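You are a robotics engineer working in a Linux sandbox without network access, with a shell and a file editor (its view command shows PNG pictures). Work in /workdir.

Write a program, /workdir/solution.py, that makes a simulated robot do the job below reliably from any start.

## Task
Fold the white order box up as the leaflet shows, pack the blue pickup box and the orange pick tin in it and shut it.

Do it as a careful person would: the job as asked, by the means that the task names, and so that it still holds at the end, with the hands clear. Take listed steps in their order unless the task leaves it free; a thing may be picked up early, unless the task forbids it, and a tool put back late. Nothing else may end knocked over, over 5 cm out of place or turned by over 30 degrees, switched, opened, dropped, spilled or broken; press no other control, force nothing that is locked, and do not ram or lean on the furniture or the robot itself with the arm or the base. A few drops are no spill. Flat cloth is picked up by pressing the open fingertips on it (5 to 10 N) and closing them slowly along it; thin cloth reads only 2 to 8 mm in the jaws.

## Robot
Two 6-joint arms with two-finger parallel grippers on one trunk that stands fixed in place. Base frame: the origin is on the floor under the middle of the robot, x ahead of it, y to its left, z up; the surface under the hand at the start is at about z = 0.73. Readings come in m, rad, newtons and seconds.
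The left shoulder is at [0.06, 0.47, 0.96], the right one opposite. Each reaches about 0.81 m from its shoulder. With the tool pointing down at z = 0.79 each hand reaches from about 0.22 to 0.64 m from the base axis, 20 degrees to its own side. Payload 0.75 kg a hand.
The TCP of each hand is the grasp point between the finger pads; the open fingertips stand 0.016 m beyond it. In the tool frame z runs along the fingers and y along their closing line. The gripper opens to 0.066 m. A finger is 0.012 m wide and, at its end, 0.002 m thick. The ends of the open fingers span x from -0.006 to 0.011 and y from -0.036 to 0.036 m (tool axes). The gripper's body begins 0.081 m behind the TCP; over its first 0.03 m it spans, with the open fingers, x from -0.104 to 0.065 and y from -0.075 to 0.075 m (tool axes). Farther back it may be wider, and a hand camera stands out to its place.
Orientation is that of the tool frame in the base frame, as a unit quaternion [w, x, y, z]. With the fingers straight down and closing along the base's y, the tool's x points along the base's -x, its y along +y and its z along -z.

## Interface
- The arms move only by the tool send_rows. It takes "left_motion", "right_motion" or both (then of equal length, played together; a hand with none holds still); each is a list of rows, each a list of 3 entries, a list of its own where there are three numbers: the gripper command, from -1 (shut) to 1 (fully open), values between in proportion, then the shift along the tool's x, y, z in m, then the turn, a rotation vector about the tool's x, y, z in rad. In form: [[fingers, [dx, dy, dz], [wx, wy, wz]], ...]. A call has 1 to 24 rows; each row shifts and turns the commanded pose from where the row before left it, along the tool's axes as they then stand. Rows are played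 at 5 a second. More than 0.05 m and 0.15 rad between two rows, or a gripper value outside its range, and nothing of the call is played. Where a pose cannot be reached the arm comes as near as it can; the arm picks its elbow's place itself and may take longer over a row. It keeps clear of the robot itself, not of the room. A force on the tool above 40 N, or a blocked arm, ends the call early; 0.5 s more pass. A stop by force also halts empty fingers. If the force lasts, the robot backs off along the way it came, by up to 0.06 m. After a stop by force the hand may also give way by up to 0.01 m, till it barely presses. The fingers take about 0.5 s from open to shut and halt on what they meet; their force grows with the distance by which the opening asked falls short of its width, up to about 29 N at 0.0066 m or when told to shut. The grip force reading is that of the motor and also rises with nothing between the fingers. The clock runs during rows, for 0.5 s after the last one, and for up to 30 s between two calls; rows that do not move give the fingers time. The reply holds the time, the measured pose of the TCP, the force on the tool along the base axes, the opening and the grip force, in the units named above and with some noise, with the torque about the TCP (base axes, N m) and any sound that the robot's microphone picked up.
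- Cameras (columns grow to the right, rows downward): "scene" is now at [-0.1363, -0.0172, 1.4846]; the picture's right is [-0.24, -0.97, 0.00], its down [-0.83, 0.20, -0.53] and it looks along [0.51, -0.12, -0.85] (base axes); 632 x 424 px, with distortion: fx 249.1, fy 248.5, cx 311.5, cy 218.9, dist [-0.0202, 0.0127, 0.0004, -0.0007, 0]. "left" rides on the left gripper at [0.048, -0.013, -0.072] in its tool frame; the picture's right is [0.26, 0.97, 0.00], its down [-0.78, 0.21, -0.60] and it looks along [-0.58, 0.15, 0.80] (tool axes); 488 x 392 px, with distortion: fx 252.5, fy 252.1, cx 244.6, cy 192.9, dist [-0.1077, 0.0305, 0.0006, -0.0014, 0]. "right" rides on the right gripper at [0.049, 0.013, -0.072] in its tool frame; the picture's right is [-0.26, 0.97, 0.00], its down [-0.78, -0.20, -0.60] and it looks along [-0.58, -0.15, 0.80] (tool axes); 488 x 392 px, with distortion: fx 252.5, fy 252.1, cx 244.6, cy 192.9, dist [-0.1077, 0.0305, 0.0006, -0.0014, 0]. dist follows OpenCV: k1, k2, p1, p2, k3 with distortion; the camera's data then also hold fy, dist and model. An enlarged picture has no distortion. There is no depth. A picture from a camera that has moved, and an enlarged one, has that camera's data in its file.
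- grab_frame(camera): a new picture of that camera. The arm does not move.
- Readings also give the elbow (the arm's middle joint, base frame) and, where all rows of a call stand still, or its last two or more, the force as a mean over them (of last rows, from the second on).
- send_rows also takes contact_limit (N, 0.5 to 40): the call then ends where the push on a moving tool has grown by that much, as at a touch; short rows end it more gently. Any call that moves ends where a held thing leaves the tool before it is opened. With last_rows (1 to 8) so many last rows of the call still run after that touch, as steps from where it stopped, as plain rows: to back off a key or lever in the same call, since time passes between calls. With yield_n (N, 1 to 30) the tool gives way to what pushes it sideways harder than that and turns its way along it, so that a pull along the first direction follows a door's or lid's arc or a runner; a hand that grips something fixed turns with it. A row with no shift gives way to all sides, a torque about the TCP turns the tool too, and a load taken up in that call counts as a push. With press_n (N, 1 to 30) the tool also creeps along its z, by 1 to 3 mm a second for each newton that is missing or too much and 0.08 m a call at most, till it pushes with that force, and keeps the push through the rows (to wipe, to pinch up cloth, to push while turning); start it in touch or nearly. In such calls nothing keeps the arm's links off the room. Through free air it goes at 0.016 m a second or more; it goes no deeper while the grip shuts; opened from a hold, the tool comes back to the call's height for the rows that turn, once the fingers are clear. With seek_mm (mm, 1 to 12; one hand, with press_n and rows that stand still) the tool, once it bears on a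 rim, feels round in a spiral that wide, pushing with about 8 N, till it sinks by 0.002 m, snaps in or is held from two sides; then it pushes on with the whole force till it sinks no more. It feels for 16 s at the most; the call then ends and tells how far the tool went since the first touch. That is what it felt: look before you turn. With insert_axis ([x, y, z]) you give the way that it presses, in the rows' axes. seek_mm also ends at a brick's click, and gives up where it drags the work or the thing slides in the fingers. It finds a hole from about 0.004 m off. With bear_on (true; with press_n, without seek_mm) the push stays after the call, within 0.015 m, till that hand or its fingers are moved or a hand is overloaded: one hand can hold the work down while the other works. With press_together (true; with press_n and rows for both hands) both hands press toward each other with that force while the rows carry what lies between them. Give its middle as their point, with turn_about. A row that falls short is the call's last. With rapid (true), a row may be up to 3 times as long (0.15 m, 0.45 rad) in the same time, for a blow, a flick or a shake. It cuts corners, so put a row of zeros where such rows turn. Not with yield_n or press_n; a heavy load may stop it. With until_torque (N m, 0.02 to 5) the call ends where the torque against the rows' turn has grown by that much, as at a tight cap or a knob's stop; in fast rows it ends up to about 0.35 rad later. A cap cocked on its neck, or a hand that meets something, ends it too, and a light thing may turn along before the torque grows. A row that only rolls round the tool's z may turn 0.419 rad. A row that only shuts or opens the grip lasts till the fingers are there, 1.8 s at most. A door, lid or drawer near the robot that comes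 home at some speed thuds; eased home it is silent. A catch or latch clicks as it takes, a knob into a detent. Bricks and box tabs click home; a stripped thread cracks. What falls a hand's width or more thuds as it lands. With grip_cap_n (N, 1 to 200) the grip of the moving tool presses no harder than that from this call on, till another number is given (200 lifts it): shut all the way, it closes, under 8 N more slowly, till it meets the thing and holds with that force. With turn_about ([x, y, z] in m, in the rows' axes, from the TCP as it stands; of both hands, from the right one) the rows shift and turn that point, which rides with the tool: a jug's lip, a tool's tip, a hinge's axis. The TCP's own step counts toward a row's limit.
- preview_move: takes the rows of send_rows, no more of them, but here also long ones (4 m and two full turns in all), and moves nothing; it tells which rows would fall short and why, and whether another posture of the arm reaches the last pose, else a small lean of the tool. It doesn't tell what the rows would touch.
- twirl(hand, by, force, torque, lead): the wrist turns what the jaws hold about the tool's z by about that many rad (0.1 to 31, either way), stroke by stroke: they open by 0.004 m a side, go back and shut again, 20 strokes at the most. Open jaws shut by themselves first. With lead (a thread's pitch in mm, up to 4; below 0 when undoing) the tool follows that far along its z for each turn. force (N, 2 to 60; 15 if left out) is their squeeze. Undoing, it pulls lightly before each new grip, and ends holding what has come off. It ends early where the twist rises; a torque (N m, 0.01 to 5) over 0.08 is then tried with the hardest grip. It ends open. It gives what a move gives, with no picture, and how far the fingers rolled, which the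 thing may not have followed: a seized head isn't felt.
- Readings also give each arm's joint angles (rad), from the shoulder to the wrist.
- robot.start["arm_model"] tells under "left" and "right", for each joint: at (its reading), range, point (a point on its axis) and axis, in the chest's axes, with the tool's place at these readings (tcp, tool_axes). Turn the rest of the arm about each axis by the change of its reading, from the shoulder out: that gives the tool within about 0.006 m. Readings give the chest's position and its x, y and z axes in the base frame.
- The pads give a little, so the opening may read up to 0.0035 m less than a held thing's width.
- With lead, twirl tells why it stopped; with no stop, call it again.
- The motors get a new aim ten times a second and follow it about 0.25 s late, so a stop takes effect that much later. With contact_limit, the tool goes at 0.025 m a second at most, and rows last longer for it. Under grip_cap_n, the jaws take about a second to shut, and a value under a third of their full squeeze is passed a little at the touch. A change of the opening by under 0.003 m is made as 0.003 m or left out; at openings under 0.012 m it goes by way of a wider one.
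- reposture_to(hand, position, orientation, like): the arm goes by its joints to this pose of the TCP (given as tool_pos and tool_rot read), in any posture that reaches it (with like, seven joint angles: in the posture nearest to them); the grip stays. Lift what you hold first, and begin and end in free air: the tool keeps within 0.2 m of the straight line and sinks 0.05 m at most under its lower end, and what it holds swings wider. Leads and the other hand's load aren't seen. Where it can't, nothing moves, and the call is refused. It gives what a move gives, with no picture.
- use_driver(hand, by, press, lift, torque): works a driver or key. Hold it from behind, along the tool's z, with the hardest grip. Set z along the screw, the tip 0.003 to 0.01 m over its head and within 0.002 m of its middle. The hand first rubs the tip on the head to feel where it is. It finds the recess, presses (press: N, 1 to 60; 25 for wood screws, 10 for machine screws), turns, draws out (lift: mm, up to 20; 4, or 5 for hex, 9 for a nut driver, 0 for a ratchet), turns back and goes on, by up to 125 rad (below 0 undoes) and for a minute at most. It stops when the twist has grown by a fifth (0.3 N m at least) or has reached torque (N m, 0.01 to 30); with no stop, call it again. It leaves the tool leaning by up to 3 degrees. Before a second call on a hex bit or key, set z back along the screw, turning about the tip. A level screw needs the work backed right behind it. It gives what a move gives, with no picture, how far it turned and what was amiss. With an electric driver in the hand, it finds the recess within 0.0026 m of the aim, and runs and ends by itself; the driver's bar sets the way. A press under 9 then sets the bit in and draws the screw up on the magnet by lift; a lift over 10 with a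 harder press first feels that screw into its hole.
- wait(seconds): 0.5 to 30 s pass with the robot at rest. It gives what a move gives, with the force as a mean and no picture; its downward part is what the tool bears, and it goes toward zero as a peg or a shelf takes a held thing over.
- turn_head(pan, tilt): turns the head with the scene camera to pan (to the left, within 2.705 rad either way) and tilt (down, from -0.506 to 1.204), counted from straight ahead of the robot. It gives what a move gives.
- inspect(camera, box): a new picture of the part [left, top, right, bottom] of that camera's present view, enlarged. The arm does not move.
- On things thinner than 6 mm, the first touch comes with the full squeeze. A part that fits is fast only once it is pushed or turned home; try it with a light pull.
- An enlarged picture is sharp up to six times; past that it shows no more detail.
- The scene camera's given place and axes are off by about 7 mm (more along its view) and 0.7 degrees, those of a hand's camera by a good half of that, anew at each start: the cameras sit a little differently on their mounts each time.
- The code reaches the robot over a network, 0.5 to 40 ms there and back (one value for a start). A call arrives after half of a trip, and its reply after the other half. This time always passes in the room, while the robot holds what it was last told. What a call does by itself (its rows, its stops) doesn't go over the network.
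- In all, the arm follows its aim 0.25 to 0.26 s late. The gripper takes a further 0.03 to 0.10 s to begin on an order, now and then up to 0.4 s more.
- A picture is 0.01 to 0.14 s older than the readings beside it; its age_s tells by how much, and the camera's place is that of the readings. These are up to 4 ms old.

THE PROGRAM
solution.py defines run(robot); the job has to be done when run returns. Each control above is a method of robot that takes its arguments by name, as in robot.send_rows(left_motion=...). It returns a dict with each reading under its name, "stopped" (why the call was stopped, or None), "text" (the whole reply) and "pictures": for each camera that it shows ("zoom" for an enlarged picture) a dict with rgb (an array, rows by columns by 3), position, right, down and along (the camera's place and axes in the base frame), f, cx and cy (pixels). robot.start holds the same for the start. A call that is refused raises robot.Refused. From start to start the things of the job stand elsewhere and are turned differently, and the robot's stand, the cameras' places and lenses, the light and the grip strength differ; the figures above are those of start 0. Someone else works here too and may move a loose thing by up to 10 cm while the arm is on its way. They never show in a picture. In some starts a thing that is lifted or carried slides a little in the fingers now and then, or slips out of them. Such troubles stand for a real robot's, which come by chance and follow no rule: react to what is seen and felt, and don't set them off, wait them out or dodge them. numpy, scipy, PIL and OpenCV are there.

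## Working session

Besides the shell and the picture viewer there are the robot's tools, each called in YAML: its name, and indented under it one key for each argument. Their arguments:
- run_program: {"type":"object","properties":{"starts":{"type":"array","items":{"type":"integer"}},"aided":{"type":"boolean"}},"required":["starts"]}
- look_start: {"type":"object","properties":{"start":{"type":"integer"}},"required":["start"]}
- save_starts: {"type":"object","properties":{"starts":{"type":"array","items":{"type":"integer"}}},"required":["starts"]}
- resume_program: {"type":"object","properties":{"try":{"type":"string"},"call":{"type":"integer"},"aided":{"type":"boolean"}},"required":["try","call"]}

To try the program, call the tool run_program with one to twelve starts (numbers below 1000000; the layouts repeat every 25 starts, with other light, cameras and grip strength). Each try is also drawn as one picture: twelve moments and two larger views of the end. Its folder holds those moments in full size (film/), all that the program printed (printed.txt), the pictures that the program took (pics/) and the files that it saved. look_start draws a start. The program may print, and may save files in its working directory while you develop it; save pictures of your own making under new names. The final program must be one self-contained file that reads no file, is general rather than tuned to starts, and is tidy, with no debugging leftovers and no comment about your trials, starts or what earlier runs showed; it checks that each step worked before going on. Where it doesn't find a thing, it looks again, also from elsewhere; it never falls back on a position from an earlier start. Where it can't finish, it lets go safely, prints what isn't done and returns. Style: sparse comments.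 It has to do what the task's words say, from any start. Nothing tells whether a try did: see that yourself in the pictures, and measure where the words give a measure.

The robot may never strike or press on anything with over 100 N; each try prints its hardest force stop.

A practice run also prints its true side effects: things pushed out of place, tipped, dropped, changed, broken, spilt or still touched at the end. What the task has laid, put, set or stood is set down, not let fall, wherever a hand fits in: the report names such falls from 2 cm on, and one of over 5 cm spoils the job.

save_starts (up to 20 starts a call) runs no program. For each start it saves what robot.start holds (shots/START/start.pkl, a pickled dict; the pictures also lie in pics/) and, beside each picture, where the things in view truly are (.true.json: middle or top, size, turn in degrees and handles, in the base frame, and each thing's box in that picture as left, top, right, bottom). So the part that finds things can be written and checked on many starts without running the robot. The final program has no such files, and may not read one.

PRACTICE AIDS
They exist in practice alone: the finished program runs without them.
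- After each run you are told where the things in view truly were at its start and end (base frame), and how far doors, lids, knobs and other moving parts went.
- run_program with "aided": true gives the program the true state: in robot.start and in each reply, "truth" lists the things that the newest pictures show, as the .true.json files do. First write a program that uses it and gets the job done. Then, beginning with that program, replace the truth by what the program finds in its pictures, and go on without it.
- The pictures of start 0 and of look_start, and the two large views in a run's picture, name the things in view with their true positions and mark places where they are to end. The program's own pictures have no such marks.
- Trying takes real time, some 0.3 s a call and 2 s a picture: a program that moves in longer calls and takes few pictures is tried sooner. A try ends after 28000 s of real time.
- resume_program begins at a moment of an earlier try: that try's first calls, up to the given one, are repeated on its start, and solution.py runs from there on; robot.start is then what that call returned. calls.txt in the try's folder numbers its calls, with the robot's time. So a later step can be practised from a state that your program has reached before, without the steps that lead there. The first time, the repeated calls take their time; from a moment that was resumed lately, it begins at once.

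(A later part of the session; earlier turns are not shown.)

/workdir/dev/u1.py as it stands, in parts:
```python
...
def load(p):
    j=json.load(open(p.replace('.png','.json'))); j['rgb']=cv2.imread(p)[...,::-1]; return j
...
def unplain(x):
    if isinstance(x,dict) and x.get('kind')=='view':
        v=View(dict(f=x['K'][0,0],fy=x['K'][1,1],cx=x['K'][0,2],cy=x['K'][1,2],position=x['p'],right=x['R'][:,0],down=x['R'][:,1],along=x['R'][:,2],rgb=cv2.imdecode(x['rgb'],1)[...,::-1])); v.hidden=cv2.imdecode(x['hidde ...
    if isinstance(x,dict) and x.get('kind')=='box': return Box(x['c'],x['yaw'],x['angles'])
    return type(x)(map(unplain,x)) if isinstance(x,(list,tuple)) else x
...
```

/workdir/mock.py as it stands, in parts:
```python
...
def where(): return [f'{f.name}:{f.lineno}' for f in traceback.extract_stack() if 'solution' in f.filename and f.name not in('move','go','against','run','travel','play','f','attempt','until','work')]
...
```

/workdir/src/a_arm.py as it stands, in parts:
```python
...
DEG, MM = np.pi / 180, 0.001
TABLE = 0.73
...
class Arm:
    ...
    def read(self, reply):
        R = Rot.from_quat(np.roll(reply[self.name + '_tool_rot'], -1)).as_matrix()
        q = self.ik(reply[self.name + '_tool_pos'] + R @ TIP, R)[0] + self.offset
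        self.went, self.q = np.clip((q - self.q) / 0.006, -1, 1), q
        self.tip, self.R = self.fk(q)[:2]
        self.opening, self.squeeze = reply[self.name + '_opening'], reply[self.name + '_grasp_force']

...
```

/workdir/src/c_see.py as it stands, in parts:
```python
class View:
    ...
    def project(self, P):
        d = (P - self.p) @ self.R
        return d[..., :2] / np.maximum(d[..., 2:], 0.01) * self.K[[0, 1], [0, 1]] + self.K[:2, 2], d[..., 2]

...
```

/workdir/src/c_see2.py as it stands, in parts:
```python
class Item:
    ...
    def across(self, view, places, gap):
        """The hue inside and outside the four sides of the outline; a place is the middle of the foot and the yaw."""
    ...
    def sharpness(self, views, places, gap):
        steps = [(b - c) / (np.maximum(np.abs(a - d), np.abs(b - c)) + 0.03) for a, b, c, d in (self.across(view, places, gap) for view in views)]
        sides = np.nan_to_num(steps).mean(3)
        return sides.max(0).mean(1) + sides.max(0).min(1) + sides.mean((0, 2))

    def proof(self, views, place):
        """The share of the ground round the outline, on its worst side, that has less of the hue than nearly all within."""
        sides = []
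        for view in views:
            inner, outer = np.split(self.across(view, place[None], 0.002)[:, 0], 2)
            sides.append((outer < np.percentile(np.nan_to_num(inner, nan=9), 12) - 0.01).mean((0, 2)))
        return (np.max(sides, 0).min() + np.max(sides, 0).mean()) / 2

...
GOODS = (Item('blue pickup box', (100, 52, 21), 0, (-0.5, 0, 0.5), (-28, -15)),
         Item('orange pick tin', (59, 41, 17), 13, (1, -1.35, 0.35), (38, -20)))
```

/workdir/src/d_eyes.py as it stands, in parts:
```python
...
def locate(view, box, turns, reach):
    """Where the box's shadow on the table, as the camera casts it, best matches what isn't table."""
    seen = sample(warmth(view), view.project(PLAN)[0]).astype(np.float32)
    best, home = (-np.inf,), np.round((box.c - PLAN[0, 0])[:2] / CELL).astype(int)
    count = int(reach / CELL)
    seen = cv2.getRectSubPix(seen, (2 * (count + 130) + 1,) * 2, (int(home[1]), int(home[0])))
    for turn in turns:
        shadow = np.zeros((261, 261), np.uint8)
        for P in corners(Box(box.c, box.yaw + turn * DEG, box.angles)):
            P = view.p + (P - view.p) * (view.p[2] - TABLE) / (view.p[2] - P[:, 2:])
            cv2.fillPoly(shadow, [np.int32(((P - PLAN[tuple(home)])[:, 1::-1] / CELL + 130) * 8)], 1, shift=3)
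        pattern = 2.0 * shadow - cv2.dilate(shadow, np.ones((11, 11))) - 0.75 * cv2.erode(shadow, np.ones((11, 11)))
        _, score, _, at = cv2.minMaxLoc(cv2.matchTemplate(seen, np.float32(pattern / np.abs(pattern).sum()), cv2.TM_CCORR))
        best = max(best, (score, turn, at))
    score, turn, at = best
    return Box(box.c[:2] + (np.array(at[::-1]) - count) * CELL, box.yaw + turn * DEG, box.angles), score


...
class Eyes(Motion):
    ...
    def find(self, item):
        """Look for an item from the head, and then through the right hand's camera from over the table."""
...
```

```bash
cd /workdir && cat v/g2.py 2>/dev/null | head -60; cat v/tr2.py | head -50; for d in runs/086_*; do echo $d; grep -E "blue|oran" $d/printed.txt | sed -E 's/\(array\(\[//; s/\]\), np.float64\(/ /; s/\)\)//' | tr '\n' ' '; echo; done
```

```text
import sys,pickle,glob,json,time
exec(compile(''.join(open(f).read() for f in sorted(glob.glob('src/[a-c]*.py'))),'<s>','exec'))
for n in range(25):
    st=pickle.load(open(f'shots/{n}/start.pkl','rb')); line=f'{n:2d}'
    for cam in ('scene','right'):
        v=View(st['pictures'][cam]); T={t['name']:t for t in json.load(open(f'shots/{n}/pics/000_{cam}.true.json'))['things']}
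        if cam=='right': g=v.rgb.max(2); v.hidden=cv2.dilate(cv2.morphologyEx(np.uint8(g<45),cv2.MORPH_OPEN,np.ones((15,15))),np.ones((7,7)))
        for it in GOODS:
            t=T.get(it.name,{}); t0=time.time(); p=it.find([v],(0.48,-0.15),(0.3,0.45)); dt=time.time()-t0
            if 'box' not in t: line+=' | -'+' '*6
            elif p is None: line+=' | none   '
            else: b=np.array(t['box']); line+=' | %3.0fpx%3.0f'%(np.linalg.norm(v.project(p[:3]+Z*it.size[2]/2)[0]-(b[:2]+b[2:])/2),(p[3]/DEG-t['yaw']+90)%180-90)
            line+=' %.2f/%.2f'%(it.scores[1],it.scores[0][0] if len(it.scores[0]) else 0)
    print(line)
print(dt)
"""python v/tr2.py RUN mode : tracker statistics. mode 0 = as run, 1 = as if the step had failed / box was pushed"""
exec(open('dev/u1.py').read())
from multiprocessing import Pool
cv2.setNumThreads(1)
mode=int(sys.argv[2]); every=int((sys.argv[3:] or [1])[0]); late=len(sys.argv)>4
def one(d):
    L=pickle.load(open(d+'/log.pkl','rb')); S=pickle.load(open(d+'/state.pkl','rb'))[0]; out=[]
    if not S.get('make_sides'): return out
    R,a,b_,turn=S['make_sides']['gauge']; L=[e for e in L[[e[0] for e in L].index('cal'):] if e[0]=='look']; rng=np.random.default_rng(1); last=None
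    for k,e in enumerate(L):
        _,(views,was,names,fixed,call),truth,fresh,T=unplain(e); truth=Box(b_+R@(truth.c-a),truth.yaw+turn,truth.angles)
        bad_prior=last is not None and (np.abs(was.c-last.c).max()>0.2 and False)
        if k%every or len(views)<3 or late and not fixed: continue
        if mode:
            if k+1>=len(L): continue
            names=L[k+1][1][2]; was=Box(truth.c[:2]+rng.uniform(-0.03,0.03,2),truth.yaw+rng.uniform(-10,10)*DEG,L[k+1][1][1]['angles'] if not fixed else {**L[k+1][1][1]['angles'],**{n:truth.angles[n] for n in NAMES if n not in fixed}})
        t0=time.time(); b,E,m=track(views,was,names,fixed); err=np.r_[(b.c-truth.c)[:2]*1000,(b.yaw-truth.yaw)/DEG]
        A={n:b.angles[n]-truth.angles[n] for n in NAMES if n in fresh and n not in fixed}
        out.append((f'{d[9:]}:{call}',time.time()-t0,E,err,A,truth.angles,bool(fixed)))
    return out
with Pool(2) as p: res=sum(p.map(one,sorted(sum((glob.glob(f'runs/{r}*') for r in sys.argv[1].split(',')),[])),1),[])
for key,t,sh,err,A,ang,fx in res:
    bad=' '.join(f'{SHORT[n]}{ang[n]:.0f}{v:+.0f}' for n,v in A.items() if abs(v)>8)
    if bad or np.abs(err).max()>4.5: print(key,np.round(sh,1),err.round(1),bad)
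for fx in (False,True):
    r=[x for x in res if x[6]==fx]
    if r: print('n',len(r),'t %.1f'%np.mean([x[1] for x in r]),'share',np.mean([x[2] for x in r],0),'min',np.min([x[2] for x in r],0),{SHORT[n]:round(float(np.mean([min(abs(x[4][n]),15) for x in r if n in x[4]] or [0])),1) for n in NAMES if any(n in x[4] for x in r)})
runs/086_start0
[833] blue 0.44 1.0 -2 2 -2 -0 |  [847] blue 0.28 1.0 -2 2 -2 -0 | -4 1 0 -0 |  [867] blue 0.46 0.94 -2 2 2 -0 |  [872] oran 0.44 1.0 -2 2 -2 -3 |  [882] oran 0.28 1.0 -2 2 -2 -3 | -4 2 1 -2 |  [908] oran 0.43 1.0 -1 2 1 0 |  
runs/086_start12
[787] blue 0.44 1.0 3 2 -3 -1 |  [797] blue 0.25 1.0 3 2 -3 -1 | 1 2 1 -0 |  [817] blue 0.52 0.92 0 2 -2 -0 |  [822] oran 0.48 1.0 1 2 -0 2 |  [834] oran 0.26 1.0 1 2 -0 2 | 1 1 -1 -0 |  [858] oran 0.39 1.0 2 2 -2 -0 |  
runs/086_start16
[803] blue 0.35 1.0 5 2 -5 -1 |  [819] blue 0.74 1.0 5 2 -5 -1 | 2 2 -3 0 |  [839] blue 0.31 0.75 1 2 -3 -0 |  [856] oran 0.38 1.0 1 2 0 1 |  [868] oran 0.25 1.0 1 2 0 1 | 1 2 1 0 |  [890] oran 0.45 1.0 2 2 -1 -0 |  
runs/086_start18
[773] blue 0.3 1.0 3 1 -3 -0 |  [783] blue 0.29 1.0 3 1 -3 -0 | 1 2 -2 0 |  [803] blue 0.35 1.0 -0 2 2 -0 |  [808] oran 0.38 1.0 1 1 -2 1 |  [818] oran 0.38 1.0 1 1 -2 1 | 0 1 -1 0 |  [838] oran 0.44 1.0 2 1 -2 -0 |  
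runs/086_start19
[796] blue 0.38 1.0 3 2 -2 1 |  [806] blue 0.41 1.0 3 2 -2 1 | 1 2 0 0 |  [826] blue 0.16 1.0 1 2 0 -1 |  [831] oran 0.4 0.85 4 0 -6 8 |  [841] oran 0.31 1.0 4 0 -6 8 | 2 0 1 1 |  [863] oran 0.35 1.0 0 1 2 -1 |  
runs/086_start21
[788] blue 0.28 1.0 2 2 -3 -0 |  [800] blue 0.21 1.0 2 2 -3 -0 | 0 2 0 -1 |  [822] blue 0.26 1.0 1 2 -3 0 |  [827] oran 0.31 1.0 -1 3 1 0 |  [837] oran 0.25 1.0 -1 3 1 0 | 0 2 0 -0 |  
runs/086_start23
[811] blue 0.34 1.0 2 3 -3 -0 |  [823] blue 0.29 1.0 2 3 -3 -0 | 1 1 -4 -0 |  
runs/086_start24
[794] blue 0.36 1.0 2 2 -3 -0 |  [804] blue 0.28 1.0 2 2 -3 -0 | 1 3 -0 0 |  [824] blue 0.4 1.0 1 2 -2 0 |  [829] oran 0.49 1.0 -1 1 -1 -1 |  [841] oran ], dtype=float64), np.float64(1.0 -1 1 -1 -1 | -1 3 1 -0 |  [865] oran 0.38 1.0 -2 1 2 -0 |  
runs/086_start5
[850] blue 0.35 1.0 1 1 -0 1 |  [860] blue 0.22 1.0 1 1 -0 1 | -1 1 0 0 |  [880] blue 0.36 1.0 0 1 0 -0 |  [885] oran 0.36 1.0 0 1 -2 1 |  [897] oran 0.22 1.0 0 1 -2 1 | -1 2 0 1 |  [919] oran 0.41 1.0 -4 1 6 1 |  
runs/086_start8
[778] blue 0.39 1.0 3 1 -3 0 |  [788] blue 0.21 1.0 3 1 -3 0 | -2 2 3 -0 |  [828] blue 0.4 1.0 -3 1 7 -1 |  [835] oran 0.5 1.0 -2 2 2 -1 |  [845] oran 0.25 1.0 -2 2 2 -1 | -2 2 2 -0 |  [871] oran 0.62 1.0 1 2 -2 -2 |  
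```

```bash
cd /workdir && cat dev/u1.py | head -30; cat > v/g3.py <<'EOF'
exec(open('dev/u1.py').read())
run=sys.argv[1]
L=pickle.load(open(f'runs/{run}/log.pkl','rb')); G=[unplain(e) for e in L if e[0]=='goods']
for i,(_,(views,name,place),truth,fresh,T) in enumerate(G): print(i,name,len(views),None if place is None else place.round(3),[v.size for v in views])
ims=[]
for i in map(int,sys.argv[2:]):
    _,(views,name,place),truth,fresh,T=G[i]
    row=[]
    for v in (views[0],views[-1]):
        im=v.rgb.copy(); im[v.hidden>0]//=2
        row.append(cv2.resize(im,(int(im.shape[1]*400/im.shape[0]),400)))
    ims.append(np.hstack(row))
if ims: cv2.imwrite('v/m.png',np.vstack(ims)[...,::-1])
EOF
python v/g3.py 086_start8 3 5
```

```text
import sys,pickle,json,glob,time
for f in sorted(glob.glob('src/[a-d]*.py')): exec(open(f).read())
np.set_printoptions(precision=2, suppress=True, linewidth=200)
def load(p):
    j=json.load(open(p.replace('.png','.json'))); j['rgb']=cv2.imread(p)[...,::-1]; return j
def overlay(view,e,k=2):
    im=cv2.resize(view.rgb[...,::-1],None,fx=k,fy=k,interpolation=cv2.INTER_CUBIC)
    for xy,w,o,fr in zip(e.xy,e.weight,e.off,e.free):
        cv2.circle(im,tuple(np.int32((xy*k+(k-1)/2)*4)),5,((0,255,0) if fr else (255,255,0)) if w>0.2 and abs(o)<1.2 else (0,0,255),-1,shift=2)
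    return im
SHORT = {n: ''.join(w[0] for w in n.split()).upper() for n in NAMES}
def unplain(x):
    if isinstance(x,dict) and x.get('kind')=='view':
        v=View(dict(f=x['K'][0,0],fy=x['K'][1,1],cx=x['K'][0,2],cy=x['K'][1,2],position=x['p'],right=x['R'][:,0],down=x['R'][:,1],along=x['R'][:,2],rgb=cv2.imdecode(x['rgb'],1)[...,::-1])); v.hidden=cv2.imdecode(x['hidden'],0); return v
    if isinstance(x,dict) and x.get('kind')=='box': return Box(x['c'],x['yaw'],x['angles'])
    return type(x)(map(unplain,x)) if isinstance(x,(list,tuple)) else x
def looks(run,tag='look'):
    for d in sorted(glob.glob(f'runs/{run}*')):
        L=pickle.load(open(d+'/log.pkl','rb')); cal=[i for i,e in enumerate(L) if e[0]=='cal']
        for i,e in enumerate(L):
            if e[0]==tag and (not cal or i>cal[0]): yield d[5:],i,unplain(e)
def overlay(view,e,k=1.5):
    im=cv2.resize(view.rgb[...,::-1],None,fx=k,fy=k,interpolation=cv2.INTER_CUBIC)
    for xy,s,fr,b in zip(e.xy,e.support(),e.free,e.band):
        cv2.circle(im,tuple(np.int32((xy*k+(k-1)/2)*4)),4,((0,255,0) if fr else (255,0,255) if b else (255,255,0)) if s>0 else (0,0,255),-1,shift=2)
    return im
def sheet(ims,n=2):
    while len(ims)%n: ims.append(ims[0]*0)
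    cv2.imwrite('v/m.png',np.vstack([np.hstack(ims[i:i+n]) for i in range(0,len(ims),n)]))
0 blue pickup box 2 [ 0.47 -0.27  0.74  0.87] [(421, 632), (392, 488)]
1 blue pickup box 1 None [(392, 488)]
2 blue pickup box 2 [ 0.47 -0.27  0.74  0.86] [(392, 488), (392, 488)]
3 blue pickup box 2 None [(421, 632), (392, 488)]
4 blue pickup box 3 None [(421, 632), (392, 488), (392, 488)]
5 blue pickup box 3 None [(421, 632), (392, 488), (392, 488)]
6 blue pickup box 3 None [(421, 632), (392, 488), (392, 488)]
7 blue pickup box 3 [0.35 0.03 0.74 1.42] [(421, 632), (392, 488), (392, 488)]
8 orange pick tin 2 [ 0.41 -0.21  0.74  0.7 ] [(421, 632), (392, 488)]
9 orange pick tin 1 None [(392, 488)]
10 orange pick tin 2 [ 0.41 -0.21  0.74  0.72] [(392, 488), (392, 488)]
11 orange pick tin 2 [0.41 0.02 0.73 1.39] [(421, 632), (392, 488)]
```

View /workdir/v/m.png

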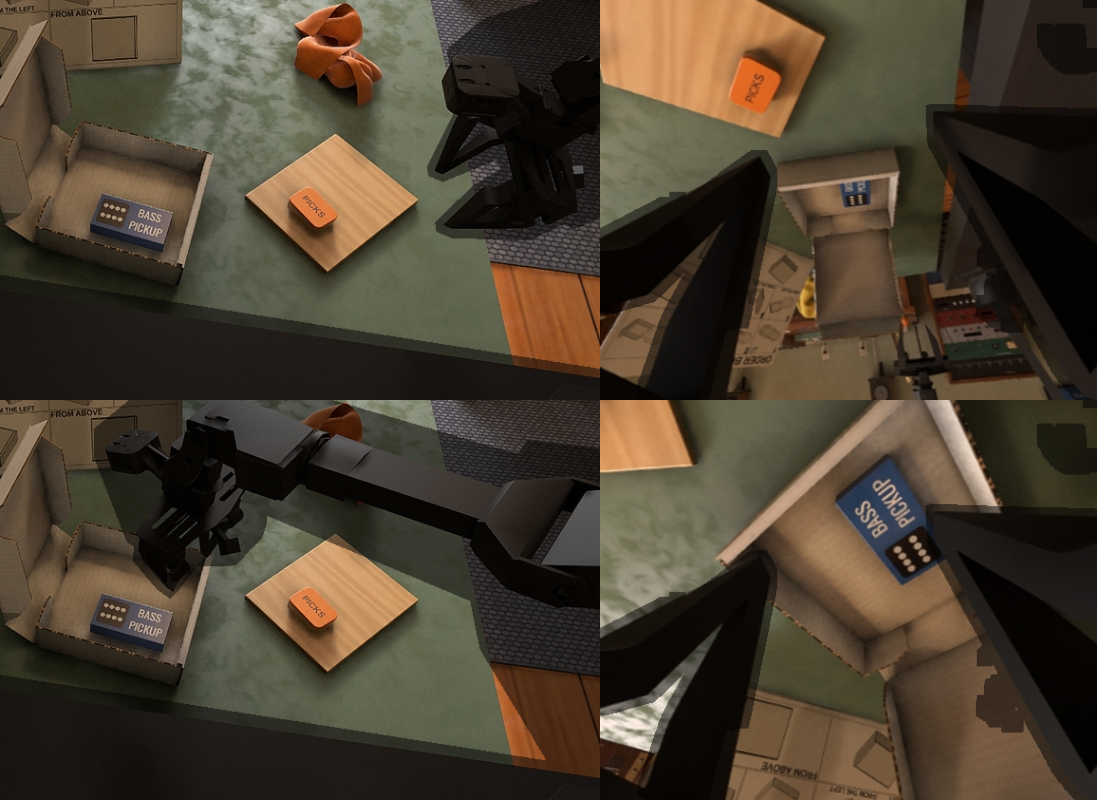

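```bash
cd /workdir && cat > v/g4.py <<'EOF'
exec(open('dev/u1.py').read())
run=sys.argv[1]
L=pickle.load(open(f'runs/{run}/log.pkl','rb')); G=[unplain(e) for e in L if e[0]=='goods']
true=G[7][1][2]; it=GOODS[0]
for i in (3,4,5,6,7):
    views=G[i][1][0]
    t0=time.time(); p=it.find(views,(0.48,-0.15),(0.3,0.45)); print(i,p,it.scores,round(time.time()-t0,1))
    print('   local',it.find(views,true[:2],0.03),it.scores, 'proof at true',[round(it.proof([v],true),2) for v in views], 'sharp', it.sharpness(views,true[None],0.005), it.sharpness(views,true[None],0.001))
    xs, ys = (np.arange(m - r, m + r, 0.007) for m, r in zip((0.48,-0.15),(0.3,0.45)))
    P=np.vstack([np.array(list(itertools.product(xs, ys, [TABLE + 0.006], [yaw * DEG]))) for yaw in range(0, 180, 15)])
    s=it.sharpness(views,P[:30000],0.005); s=np.concatenate([it.sharpness(views,P[k:k+20000],0.005) for k in range(0,len(P),20000)])
    near=np.linalg.norm(P[:,:2]-true[:2],axis=1)<0.012
    print('   coarse near',s[near].max().round(2),'top',np.sort(s)[-1].round(2),'n above',(s>s[near].max()).sum())
v=G[3][1][0][0]; t=v.log@it.hue; cv2.imwrite('v/m.png',cv2.resize(np.uint8(np.clip((t+0.5)*300,0,255)),None,fx=2,fy=2))
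EOF
python v/g4.py 086_start8
```

```text
3 [0.35 0.03 0.73 1.42] (array([0.28]), np.float64(0.81)) 2.1
   local [0.35 0.03 0.73 1.42] (array([], dtype=float64), np.float64(0.81)) proof at true [np.float64(1.0), np.float64(0.19)] sharp [2.36] [2.01]
   coarse near 2.27 top 2.27 n above 0
4 None (array([0.32]), np.float64(0.49)) 2.6
   local None (array([], dtype=float64), np.float64(0.74)) proof at true [np.float64(1.0), np.float64(0.19), np.float64(0.0)] sharp [2.14] [1.8]
   coarse near 2.07 top 2.07 n above 0
5 None (array([0.35]), np.float64(0.44)) 2.5
   local None (array([], dtype=float64), np.float64(0.44)) proof at true [np.float64(0.56), np.float64(0.0), np.float64(0.57)] sharp [2.19] [1.75]
   coarse near 2.14 top 2.14 n above 0
6 [0.35 0.03 0.74 1.4 ] (array([0.2]), np.float64(0.94)) 2.5
   local None (array([], dtype=float64), np.float64(0.69)) proof at true [np.float64(0.94), np.float64(0.57), np.float64(0.0)] sharp [2.2] [1.76]
   coarse near 2.06 top 2.06 n above 0
7 None (array([0.4]), np.float64(0.69)) 2.6
   local [0.35 0.03 0.74 1.43] (array([], dtype=float64), np.float64(0.88)) proof at true [np.float64(1.0), np.float64(0.0), np.float64(0.21)] sharp [2.03] [1.72]
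   coarse near 1.95 top 1.95 n above 0
```

```bash
cd /workdir && cat > v/g5.py <<'EOF'
exec(open('dev/u1.py').read())
from multiprocessing import Pool
cv2.setNumThreads(1)
def cands(it,views,middle,reach):
    for view in views: view.tint = np.where(view.hidden, np.nan, view.log @ it.hue)
    xs, ys = (np.arange(m - r, m + r, 0.007) for m, r in zip(middle, np.resize(reach, 2)))
    layers = [np.array(list(itertools.product(xs, ys, [TABLE + 0.006], [yaw * DEG]))) for yaw in range(0, 180, 15)]
    places, scores = np.vstack(layers), np.concatenate([it.sharpness(views, layer, 0.005) for layer in layers])
    steps, found = np.array(list(itertools.product((0, -1, 1), repeat=4))) * [1, 1, 1.5, 25], []
    for _ in range(16):
        place = places[scores.argmax()]
        scores[np.linalg.norm((places - place) * [1, 1, 0, 0.03], axis=1) < 0.02] = -9
        for gap in (4, 4, 3, 3, 2, 2, 2, 1.5, 1.5, 1, 1, 0.5):
            near = place + steps * gap * MM / 2
            near[:, 2] = np.clip(near[:, 2], TABLE - 0.002, TABLE + 0.012)
            place = near[it.sharpness(views, near, gap * MM).argmax()]
        found.append(place)
    return np.array(found)
def one(d):
    out=[]
    try: L=pickle.load(open(d+'/log.pkl','rb'))
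    except Exception: return out
    for i,e in enumerate([e for e in L if e[0]=='goods']):
        _,(views,name,place),truth,fresh,T=unplain(e)
        if views[0].size==(392,488): continue
        for it in GOODS:
            if it.name not in T: continue
            c=np.array(T[it.name]['centre']); F=cands(it,views,(0.48,-0.15),(0.3,0.45))
            A=np.array([it.across(v,F,0.002) for v in views])  # view, ring, cand, side, 5
            out.append((d[5:],i,it.name,np.linalg.norm(F[:,:2]-c[:2],axis=1),np.abs((F[:,3]/DEG-T[it.name]['yaw']+90)%180-90),A,it.sharpness(views,F,0.001),c))
    return out
with Pool(2) as p: res=sum(p.map(one,sorted(glob.glob('runs/08[346]*')),1),[])
pickle.dump(res,open('v/goods.pkl','wb')); print(len(res))
EOF
time python v/g5.py
```

```text
158
real	3m18.910s
user	5m15.125s
sys	0m55.251s
```

```bash
cd /workdir && cat > v/g6.py <<'EOF'
import pickle,numpy as np
res=pickle.load(open('v/goods.pkl','rb'))
def proof(A,pc,rings,marg=0.01):
    out=[]
    for k in range(A.shape[2]):
        sides=[]
        for a in A[:,:,k]:
            inner,outer=a[rings],a[2:]
            sides.append((outer<np.percentile(np.nan_to_num(inner,nan=9),pc)-marg).mean((0,2)))
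        out.append((np.max(sides,0).min()+np.max(sides,0).mean())/2)
    return np.array(out)
for name in ('blue pickup box','orange pick tin'):
  print(name)
  for pc,rings,marg in ((12,[0,1],.01),(25,[0,1],.01),(25,[0,1],.03),(35,[0,1],.04),(12,[1],.01),(25,[1],.02),(25,[1],.04),(50,[0,1],.06)):
    P,N,lab=[],[],[]
    for run,i,n,d,ya,A,sh,c in res:
        if n!=name: continue
        p=proof(A,pc,rings,marg); good=(d<0.012)&(ya<15); bad=d>0.04
        if good.any(): k=np.where(good)[0][(p+0.4*sh)[good].argmax()]; P.append(p[k]); lab.append(f'{run}:{i}')
        else: P.append(0); lab.append(f'{run}:{i}*')
        N.append(p[bad].max(initial=0))
    o=np.argsort(P)
    print(pc,rings,marg,len(P),'low',np.round(np.sort(P)[:14],2),'neg',np.round(np.sort(N)[-5:],2))
  print([lab[k] for k in o[:14]])
EOF
python v/g6.py
```

```text
blue pickup box
12 [0, 1] 0.01 79 low [0.   0.44 0.49 0.61 0.69 0.69 0.69 0.75 0.8  0.81 0.81 0.81 0.81 0.88] neg [0.48 0.5  0.51 0.52 0.57]
25 [0, 1] 0.01 79 low [0.   0.88 0.88 0.94 0.94 1.   1.   1.   1.   1.   1.   1.   1.   1.  ] neg [0.62 0.65 0.68 0.76 0.76]
25 [0, 1] 0.03 79 low [0.   0.75 0.81 0.81 0.81 0.81 0.88 0.88 0.94 0.94 1.   1.   1.   1.  ] neg [0.56 0.57 0.62 0.62 0.66]
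35 [0, 1] 0.04 79 low [0.   0.81 0.88 0.88 0.94 1.   1.   1.   1.   1.   1.   1.   1.   1.  ] neg [0.65 0.66 0.66 0.71 0.74]
12 [1] 0.01 79 low [0.   0.69 0.69 0.81 0.88 0.88 0.88 0.94 0.94 0.94 1.   1.   1.   1.  ] neg [0.48 0.52 0.52 0.52 0.55]
25 [1] 0.02 79 low [0.   0.88 1.   1.   1.   1.   1.   1.   1.   1.   1.   1.   1.   1.  ] neg [0.68 0.68 0.69 0.76 0.76]
25 [1] 0.04 79 low [0.   0.75 0.75 0.81 0.88 0.88 0.94 1.   1.   1.   1.   1.   1.   1.  ] neg [0.6  0.6  0.62 0.62 0.66]
50 [0, 1] 0.06 79 low [0.   0.94 1.   1.   1.   1.   1.   1.   1.   1.   1.   1.   1.   1.  ] neg [1. 1. 1. 1. 1.]
['083_start33:0*', '084_start18:7', '083_start33:3', '083_start33:2', '083_start33:6', '084_start17:0', '084_start17:3', '083_start33:5', '084_start17:5', '084_start17:6', '084_start17:7', '084_start17:10', '084_start17:11', '084_start18:0']
orange pick tin
12 [0, 1] 0.01 79 low [0. 0. 0. 0. 0. 0. 0. 0. 0. 0. 0. 0. 0. 0.] neg [0.68 0.72 0.79 0.85 0.86]
25 [0, 1] 0.01 79 low [0. 0. 0. 0. 0. 0. 0. 0. 0. 0. 0. 0. 0. 0.] neg [0.85 0.86 0.86 0.86 0.88]
25 [0, 1] 0.03 79 low [0. 0. 0. 0. 0. 0. 0. 0. 0. 0. 0. 0. 0. 0.] neg [0.72 0.85 0.85 0.86 0.88]
35 [0, 1] 0.04 79 low [0. 0. 0. 0. 0. 0. 0. 0. 0. 0. 0. 0. 0. 0.] neg [0.73 0.85 0.85 0.86 0.92]
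12 [1] 0.01 79 low [0. 0. 0. 0. 0. 0. 0. 0. 0. 0. 0. 0. 0. 0.] neg [0.66 0.85 0.85 0.85 0.86]
25 [1] 0.02 79 low [0. 0. 0. 0. 0. 0. 0. 0. 0. 0. 0. 0. 0. 0.] neg [0.79 0.85 0.86 0.86 0.88]
25 [1] 0.04 79 low [0. 0. 0. 0. 0. 0. 0. 0. 0. 0. 0. 0. 0. 0.] neg [0.72 0.72 0.79 0.86 0.86]
50 [0, 1] 0.06 79 low [0. 0. 0. 0. 0. 0. 0. 0. 0. 0. 0. 0. 0. 0.] neg [0.85 0.85 0.86 0.88 0.92]
['084_start21:13*', '084_start21:14*', '084_start21:18*', '084_start21:19*', '084_start21:20*', '084_start21:21*', '084_start21:22*', '084_start21:23*', '084_start21:10*', '086_start16:1*', '086_start16:6*', '086_start16:7*', '086_start16:8*', '086_start16:5*']
```

```bash
cd /workdir && cat >> v/g6.py <<'EOF'
print()
for run,i,n,d,ya,A,sh,c in res:
    if n.startswith('oran'):
        good=(d<0.012)&(ya<15); bad=d>0.04
        ps=[proof(A,*a) for a in ((12,[0,1],.01),(25,[0,1],.03),(20,[1],.02))]
        if not good.any() or ps[0][good].max()<0.85 or ps[1][bad].max(initial=0)>0.62: print(run,i,c[:2],'good',[p[good].max(initial=0).round(2) for p in ps],'bad',[p[bad].max(initial=0).round(2) for p in ps], d.min().round(3), ya[d.argmin()].round())
EOF
python v/g6.py | tail -n +22 | sed 's/np.float64//g'
```

```text
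083_start33 0 [ 0.402 -0.214] good [(1.0), (1.0), (1.0)] bad [(0.79), (0.85), (0.79)] 0.008 42.0
084_start17 0 [ 0.498 -0.353] good [(0.56), (0.56), (0.56)] bad [(0.61), (0.71), (0.61)] 0.004 1.0
084_start17 3 [ 0.498 -0.353] good [(0.62), (0.62), (0.62)] bad [(0.33), (0.38), (0.33)] 0.007 4.0
084_start17 4 [ 0.498 -0.353] good [(0.56), (0.56), (0.56)] bad [(0.4), (0.41), (0.39)] 0.003 1.0
084_start17 5 [ 0.498 -0.353] good [(0.56), (0.56), (0.56)] bad [(0.4), (0.31), (0.32)] 0.002 1.0
084_start17 6 [ 0.498 -0.353] good [(0.56), (0.56), (0.56)] bad [(0.34), (0.34), (0.29)] 0.002 1.0
084_start18 0 [ 0.435 -0.209] good [(1.0), (1.0), (1.0)] bad [(0.85), (0.85), (0.85)] 0.003 0.0
084_start21 10 [ 0.527 -0.296] good [(0.0), (0.0), (0.0)] bad [(0.42), (0.39), (0.39)] 0.018 20.0
084_start21 13 [ 0.535 -0.285] good [(0.0), (0.0), (0.0)] bad [(0.44), (0.42), (0.42)] 0.008 24.0
084_start21 14 [ 0.535 -0.285] good [(0.0), (0.0), (0.0)] bad [(0.44), (0.57), (0.54)] 0.005 49.0
084_start21 18 [ 0.535 -0.285] good [(0.0), (0.0), (0.0)] bad [(0.41), (0.44), (0.43)] 0.008 22.0
084_start21 19 [ 0.535 -0.285] good [(0.0), (0.0), (0.0)] bad [(0.59), (0.57), (0.57)] 0.004 40.0
084_start21 20 [ 0.535 -0.285] good [(0.0), (0.0), (0.0)] bad [(0.59), (0.57), (0.57)] 0.004 40.0
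084_start21 21 [ 0.535 -0.285] good [(0.0), (0.0), (0.0)] bad [(0.57), (0.56), (0.62)] 0.007 20.0
084_start21 22 [ 0.535 -0.285] good [(0.0), (0.0), (0.0)] bad [(0.57), (0.56), (0.62)] 0.007 21.0
084_start21 23 [ 0.535 -0.285] good [(0.0), (0.0), (0.0)] bad [(0.5), (0.49), (0.39)] 0.016 76.0
084_start21 24 [ 0.535 -0.285] good [(0.0), (0.0), (0.0)] bad [(0.39), (0.4), (0.39)] 0.002 21.0
086_start0 0 [ 0.452 -0.177] good [(1.0), (1.0), (1.0)] bad [(0.72), (0.72), (0.79)] 0.003 40.0
086_start12 0 [ 0.536 -0.248] good [(1.0), (1.0), (1.0)] bad [(0.45), (0.69), (0.51)] 0.003 1.0
086_start16 0 [ 0.528 -0.353] good [(0.0), (0.0), (0.0)] bad [(0.41), (0.43), (0.41)] 0.097 82.0
086_start16 1 [ 0.528 -0.353] good [(0.0), (0.0), (0.0)] bad [(0.49), (0.54), (0.54)] 0.095 81.0
086_start16 5 [ 0.528 -0.353] good [(0.0), (0.0), (0.0)] bad [(0.62), (0.39), (0.39)] 0.19 35.0
086_start16 6 [ 0.528 -0.353] good [(0.0), (0.0), (0.0)] bad [(0.48), (0.41), (0.41)] 0.19 0.0
086_start16 7 [ 0.528 -0.353] good [(0.0), (0.0), (0.0)] bad [(0.43), (0.4), (0.38)] 0.117 82.0
086_start16 8 [ 0.528 -0.353] good [(0.0), (0.0), (0.0)] bad [(0.56), (0.56), (0.56)] 0.122 86.0
086_start18 0 [ 0.435 -0.209] good [(1.0), (1.0), (1.0)] bad [(0.86), (0.86), (0.86)] 0.002 2.0
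086_start19 0 [ 0.375 -0.339] good [(0.81), (0.81), (0.81)] bad [(0.59), (0.59), (0.59)] 0.005 6.0
086_start8 0 [ 0.402 -0.214] good [(1.0), (1.0), (1.0)] bad [(0.66), (0.66), (0.66)] 0.007 26.0
086_start8 7 [ 0.402 -0.213] good [(0.0), (0.0), (0.0)] bad [(0.68), (0.88), (0.81)] 0.195 21.0
```

```bash
cd /workdir && cat > v/g7.py <<'EOF'
exec(open('v/g6.py').read().split("for name in")[0])
for name in ('blue pickup box','orange pick tin'):
  print(name)
  for pc,rings,marg in [(pc,r,m) for pc in (12,16,20,25) for r in ([0,1],[1]) for m in (.01,.02,.03)]:
    P,N=[],[]
    for run,i,n,d,ya,A,sh,c in res:
        if n!=name or run=='084_start21' or (run=='084_start17' and n[0]=='o'): continue
        p=proof(A,pc,rings,marg); good=(d<0.012)&(ya<15); bad=d>0.04
        if good.any(): k=np.where(good)[0][(p+0.4*sh)[good].argmax()]; P.append(p[k])
        N.append(p[bad].max(initial=0))
    print(pc,rings,marg,len(P),'low',np.round(np.sort(P)[:6],2),'neg',np.round(np.sort(N)[-7:],2))
EOF
python v/g7.py; python v/g3.py 086_start18 0 | head -1
```

```text
blue pickup box
12 [0, 1] 0.01 62 low [0.44 0.49 0.61 0.69 0.69 0.69] neg [0.44 0.45 0.45 0.48 0.51 0.52 0.57]
12 [0, 1] 0.02 62 low [0.38 0.42 0.42 0.5  0.59 0.62] neg [0.38 0.38 0.38 0.4  0.41 0.43 0.45]
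12 [0, 1] 0.03 62 low [0.34 0.35 0.35 0.36 0.42 0.56] neg [0.35 0.35 0.35 0.35 0.36 0.4  0.43]
12 [1] 0.01 62 low [0.69 0.69 0.81 0.88 0.88 0.88] neg [0.44 0.44 0.48 0.52 0.52 0.52 0.55]
12 [1] 0.02 62 low [0.69 0.69 0.75 0.75 0.75 0.81] neg [0.38 0.38 0.4  0.4  0.41 0.43 0.45]
12 [1] 0.03 62 low [0.56 0.69 0.69 0.74 0.75 0.75] neg [0.35 0.35 0.35 0.36 0.39 0.41 0.43]
16 [0, 1] 0.01 62 low [0.75 0.81 0.81 0.81 0.88 0.88] neg [0.49 0.5  0.51 0.54 0.54 0.55 0.57]
16 [0, 1] 0.02 62 low [0.69 0.69 0.74 0.75 0.75 0.81] neg [0.44 0.44 0.45 0.45 0.48 0.48 0.55]
16 [0, 1] 0.03 62 low [0.56 0.66 0.69 0.69 0.69 0.75] neg [0.35 0.36 0.36 0.41 0.41 0.43 0.46]
16 [1] 0.01 62 low [0.69 0.69 0.81 0.88 0.88 0.94] neg [0.49 0.52 0.52 0.54 0.55 0.55 0.57]
16 [1] 0.02 62 low [0.69 0.69 0.75 0.81 0.81 0.88] neg [0.42 0.43 0.45 0.45 0.48 0.48 0.55]
16 [1] 0.03 62 low [0.62 0.69 0.69 0.74 0.75 0.75] neg [0.36 0.39 0.41 0.43 0.45 0.46 0.52]
20 [0, 1] 0.01 62 low [0.81 0.81 0.88 0.88 0.88 0.94] neg [0.55 0.55 0.56 0.59 0.59 0.59 0.6 ]
20 [0, 1] 0.02 62 low [0.75 0.81 0.81 0.81 0.81 0.88] neg [0.45 0.45 0.46 0.48 0.49 0.54 0.55]
20 [0, 1] 0.03 62 low [0.69 0.74 0.75 0.75 0.75 0.81] neg [0.44 0.45 0.45 0.46 0.48 0.49 0.55]
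20 [1] 0.01 62 low [0.69 0.88 0.88 0.88 0.94 1.  ] neg [0.55 0.55 0.55 0.56 0.57 0.6  0.61]
20 [1] 0.02 62 low [0.69 0.75 0.81 0.88 0.88 0.88] neg [0.48 0.5  0.5  0.52 0.54 0.55 0.61]
20 [1] 0.03 62 low [0.69 0.75 0.75 0.81 0.81 0.81] neg [0.45 0.45 0.46 0.48 0.49 0.49 0.55]
25 [0, 1] 0.01 62 low [0.88 0.88 0.94 0.94 1.   1.  ] neg [0.59 0.59 0.59 0.61 0.61 0.62 0.68]
25 [0, 1] 0.02 62 low [0.81 0.81 0.88 0.88 0.88 0.88] neg [0.5  0.51 0.54 0.55 0.59 0.6  0.66]
25 [0, 1] 0.03 62 low [0.75 0.81 0.81 0.81 0.81 0.88] neg [0.49 0.5  0.5  0.5  0.55 0.57 0.66]
25 [1] 0.01 62 low [1. 1. 1. 1. 1. 1.] neg [0.59 0.59 0.6  0.62 0.62 0.66 0.77]
25 [1] 0.02 62 low [0.88 1.   1.   1.   1.   1.  ] neg [0.5  0.51 0.55 0.61 0.61 0.65 0.66]
25 [1] 0.03 62 low [0.81 0.88 0.88 0.94 0.94 1.  ] neg [0.48 0.49 0.5  0.5  0.55 0.59 0.6 ]
orange pick tin
12 [0, 1] 0.01 48 low [0.81 0.85 0.85 1.   1.   1.  ] neg [0.66 0.68 0.68 0.72 0.79 0.85 0.86]
12 [0, 1] 0.02 48 low [0.81 0.85 0.85 1.   1.   1.  ] neg [0.59 0.61 0.66 0.66 0.69 0.79 0.86]
12 [0, 1] 0.03 48 low [0.81 0.85 0.85 1.   1.   1.  ] neg [0.59 0.6  0.62 0.66 0.66 0.79 0.79]
12 [1] 0.01 48 low [0.81 0.85 0.85 1.   1.   1.  ] neg [0.64 0.66 0.66 0.85 0.85 0.85 0.86]
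12 [1] 0.02 48 low [0.81 0.85 0.85 1.   1.   1.  ] neg [0.59 0.59 0.66 0.72 0.79 0.79 0.86]
12 [1] 0.03 48 low [0.81 0.85 0.85 1.   1.   1.  ] neg [0.57 0.57 0.66 0.72 0.79 0.79 0.79]
16 [0, 1] 0.01 48 low [0.81 0.85 0.85 1.   1.   1.  ] neg [0.72 0.72 0.75 0.79 0.79 0.85 0.86]
16 [0, 1] 0.02 48 low [0.81 0.85 0.85 1.   1.   1.  ] neg [0.59 0.62 0.66 0.72 0.72 0.79 0.86]
16 [0, 1] 0.03 48 low [0.81 0.85 0.85 1.   1.   1.  ] neg [0.59 0.62 0.66 0.66 0.69 0.79 0.86]
16 [1] 0.01 48 low [0.81 0.85 0.85 1.   1.   1.  ] neg [0.69 0.72 0.72 0.85 0.85 0.86 0.86]
16 [1] 0.02 48 low [0.81 0.85 0.85 1.   1.   1.  ] neg [0.59 0.62 0.66 0.79 0.79 0.79 0.86]
16 [1] 0.03 48 low [0.81 0.85 0.85 1.   1.   1.  ] neg [0.57 0.6  0.66 0.72 0.79 0.79 0.86]
20 [0, 1] 0.01 48 low [0.81 0.85 0.85 1.   1.   1.  ] neg [0.74 0.74 0.79 0.81 0.85 0.86 0.86]
20 [0, 1] 0.02 48 low [0.81 0.85 0.85 1.   1.   1.  ] neg [0.62 0.66 0.72 0.72 0.81 0.85 0.86]
20 [0, 1] 0.03 48 low [0.81 0.85 0.85 1.   1.   1.  ] neg [0.59 0.66 0.66 0.7  0.77 0.79 0.86]
20 [1] 0.01 48 low [0.81 0.85 0.85 1.   1.   1.  ] neg [0.72 0.79 0.81 0.85 0.85 0.86 0.86]
20 [1] 0.02 48 low [0.81 0.85 0.85 1.   1.   1.  ] neg [0.59 0.66 0.79 0.79 0.81 0.85 0.86]
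20 [1] 0.03 48 low [0.81 0.85 0.85 1.   1.   1.  ] neg [0.57 0.66 0.69 0.72 0.79 0.79 0.86]
25 [0, 1] 0.01 48 low [0.81 0.85 0.85 1.   1.   1.  ] neg [0.81 0.85 0.85 0.86 0.86 0.86 0.88]
25 [0, 1] 0.02 48 low [0.81 0.85 0.85 1.   1.   1.  ] neg [0.69 0.72 0.73 0.85 0.86 0.86 0.88]
25 [0, 1] 0.03 48 low [0.81 0.85 0.85 1.   1.   1.  ] neg [0.66 0.69 0.72 0.85 0.85 0.86 0.88]
25 [1] 0.01 48 low [0.81 0.85 0.85 1.   1.   1.  ] neg [0.8  0.85 0.85 0.86 0.86 0.86 0.88]
25 [1] 0.02 48 low [0.81 0.85 0.85 1.   1.   1.  ] neg [0.68 0.68 0.79 0.85 0.86 0.86 0.88]
25 [1] 0.03 48 low [0.81 0.85 0.85 1.   1.   1.  ] neg [0.59 0.66 0.79 0.79 0.85 0.86 0.88]
0 blue pickup box 2 [ 0.51 -0.25  0.73  1.09] [(421, 632), (392, 488)]
```

```bash
cd /workdir && cat > v/g8.py <<'EOF'
exec(open('dev/u1.py').read())
exec(open('v/g5.py').read().split('def one')[0].split('cv2.setNumThreads(1)')[1])
ims=[]
for run,i in (('086_start18',0),('083_start33',0),('086_start0',0)):
    L=pickle.load(open(f'runs/{run}/log.pkl','rb')); e=unplain([e for e in L if e[0]=='goods'][i]); views=e[1][0]; it=GOODS[1]
    F=cands(it,views,(0.48,-0.15),(0.3,0.45)); pr=np.array([it.proof(views,p) for p in F]); sh=it.sharpness(views,F,0.001)
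    row=[]
    for v in views:
        im=v.rgb[...,::-1].copy()
        for p,q,s in zip(F,pr,sh):
            if q>0.6:
                xy=v.project(p[:3]+Z*0.017)[0]; cv2.circle(im,tuple(np.int32(xy)),3,(255,255,0),-1); cv2.putText(im,'%.2f'%q,tuple(np.int32(xy)+5),0,0.4,(255,255,255))
                if v is views[0]: print(run,p,q,s, 'step',[np.nanmedian(it.across(w,p[None],0.002)[:2])-np.nanmedian(it.across(w,p[None],0.002)[2:]) for w in views])
        row.append(cv2.resize(im,(int(im.shape[1]*330/im.shape[0]),330)))
    ims.append(np.hstack(row))
cv2.imwrite('v/m.png',np.vstack(ims))
EOF
python v/g8.py 2>/dev/null | sed 's/np.float32//g'
```

```text
086_start18 [ 0.43 -0.21  0.74  1.  ] 1.0 2.0318112 step [(0.18855193), (0.21299419)]
086_start18 [ 0.54 -0.22  0.73  2.67] 0.8625 1.4621953 step [(0.038418822), (0.17388381)]
086_start18 [ 0.43 -0.21  0.74  0.49] 0.75 0.9898125 step [(0.17492104), (0.20809832)]
083_start33 [ 0.41 -0.21  0.74  0.72] 1.0 2.0507064 step [(0.18386254), (0.16574416)]
083_start33 [ 0.5  -0.25  0.74  2.42] 0.7875 1.4568776 step [(0.08316921), (0.1788038)]
086_start0 [ 0.45 -0.17  0.74 -0.11] 1.0 2.0622072 step [(0.18908279), (0.20945993)]
086_start0 [ 0.45 -0.17  0.74  3.04] 1.0 2.0609372 step [(0.18910259), (0.20930755)]
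086_start0 [ 0.49 -0.28  0.74  1.6 ] 0.725 1.1450243 step [(0.112876795), (0.10254151)]
```

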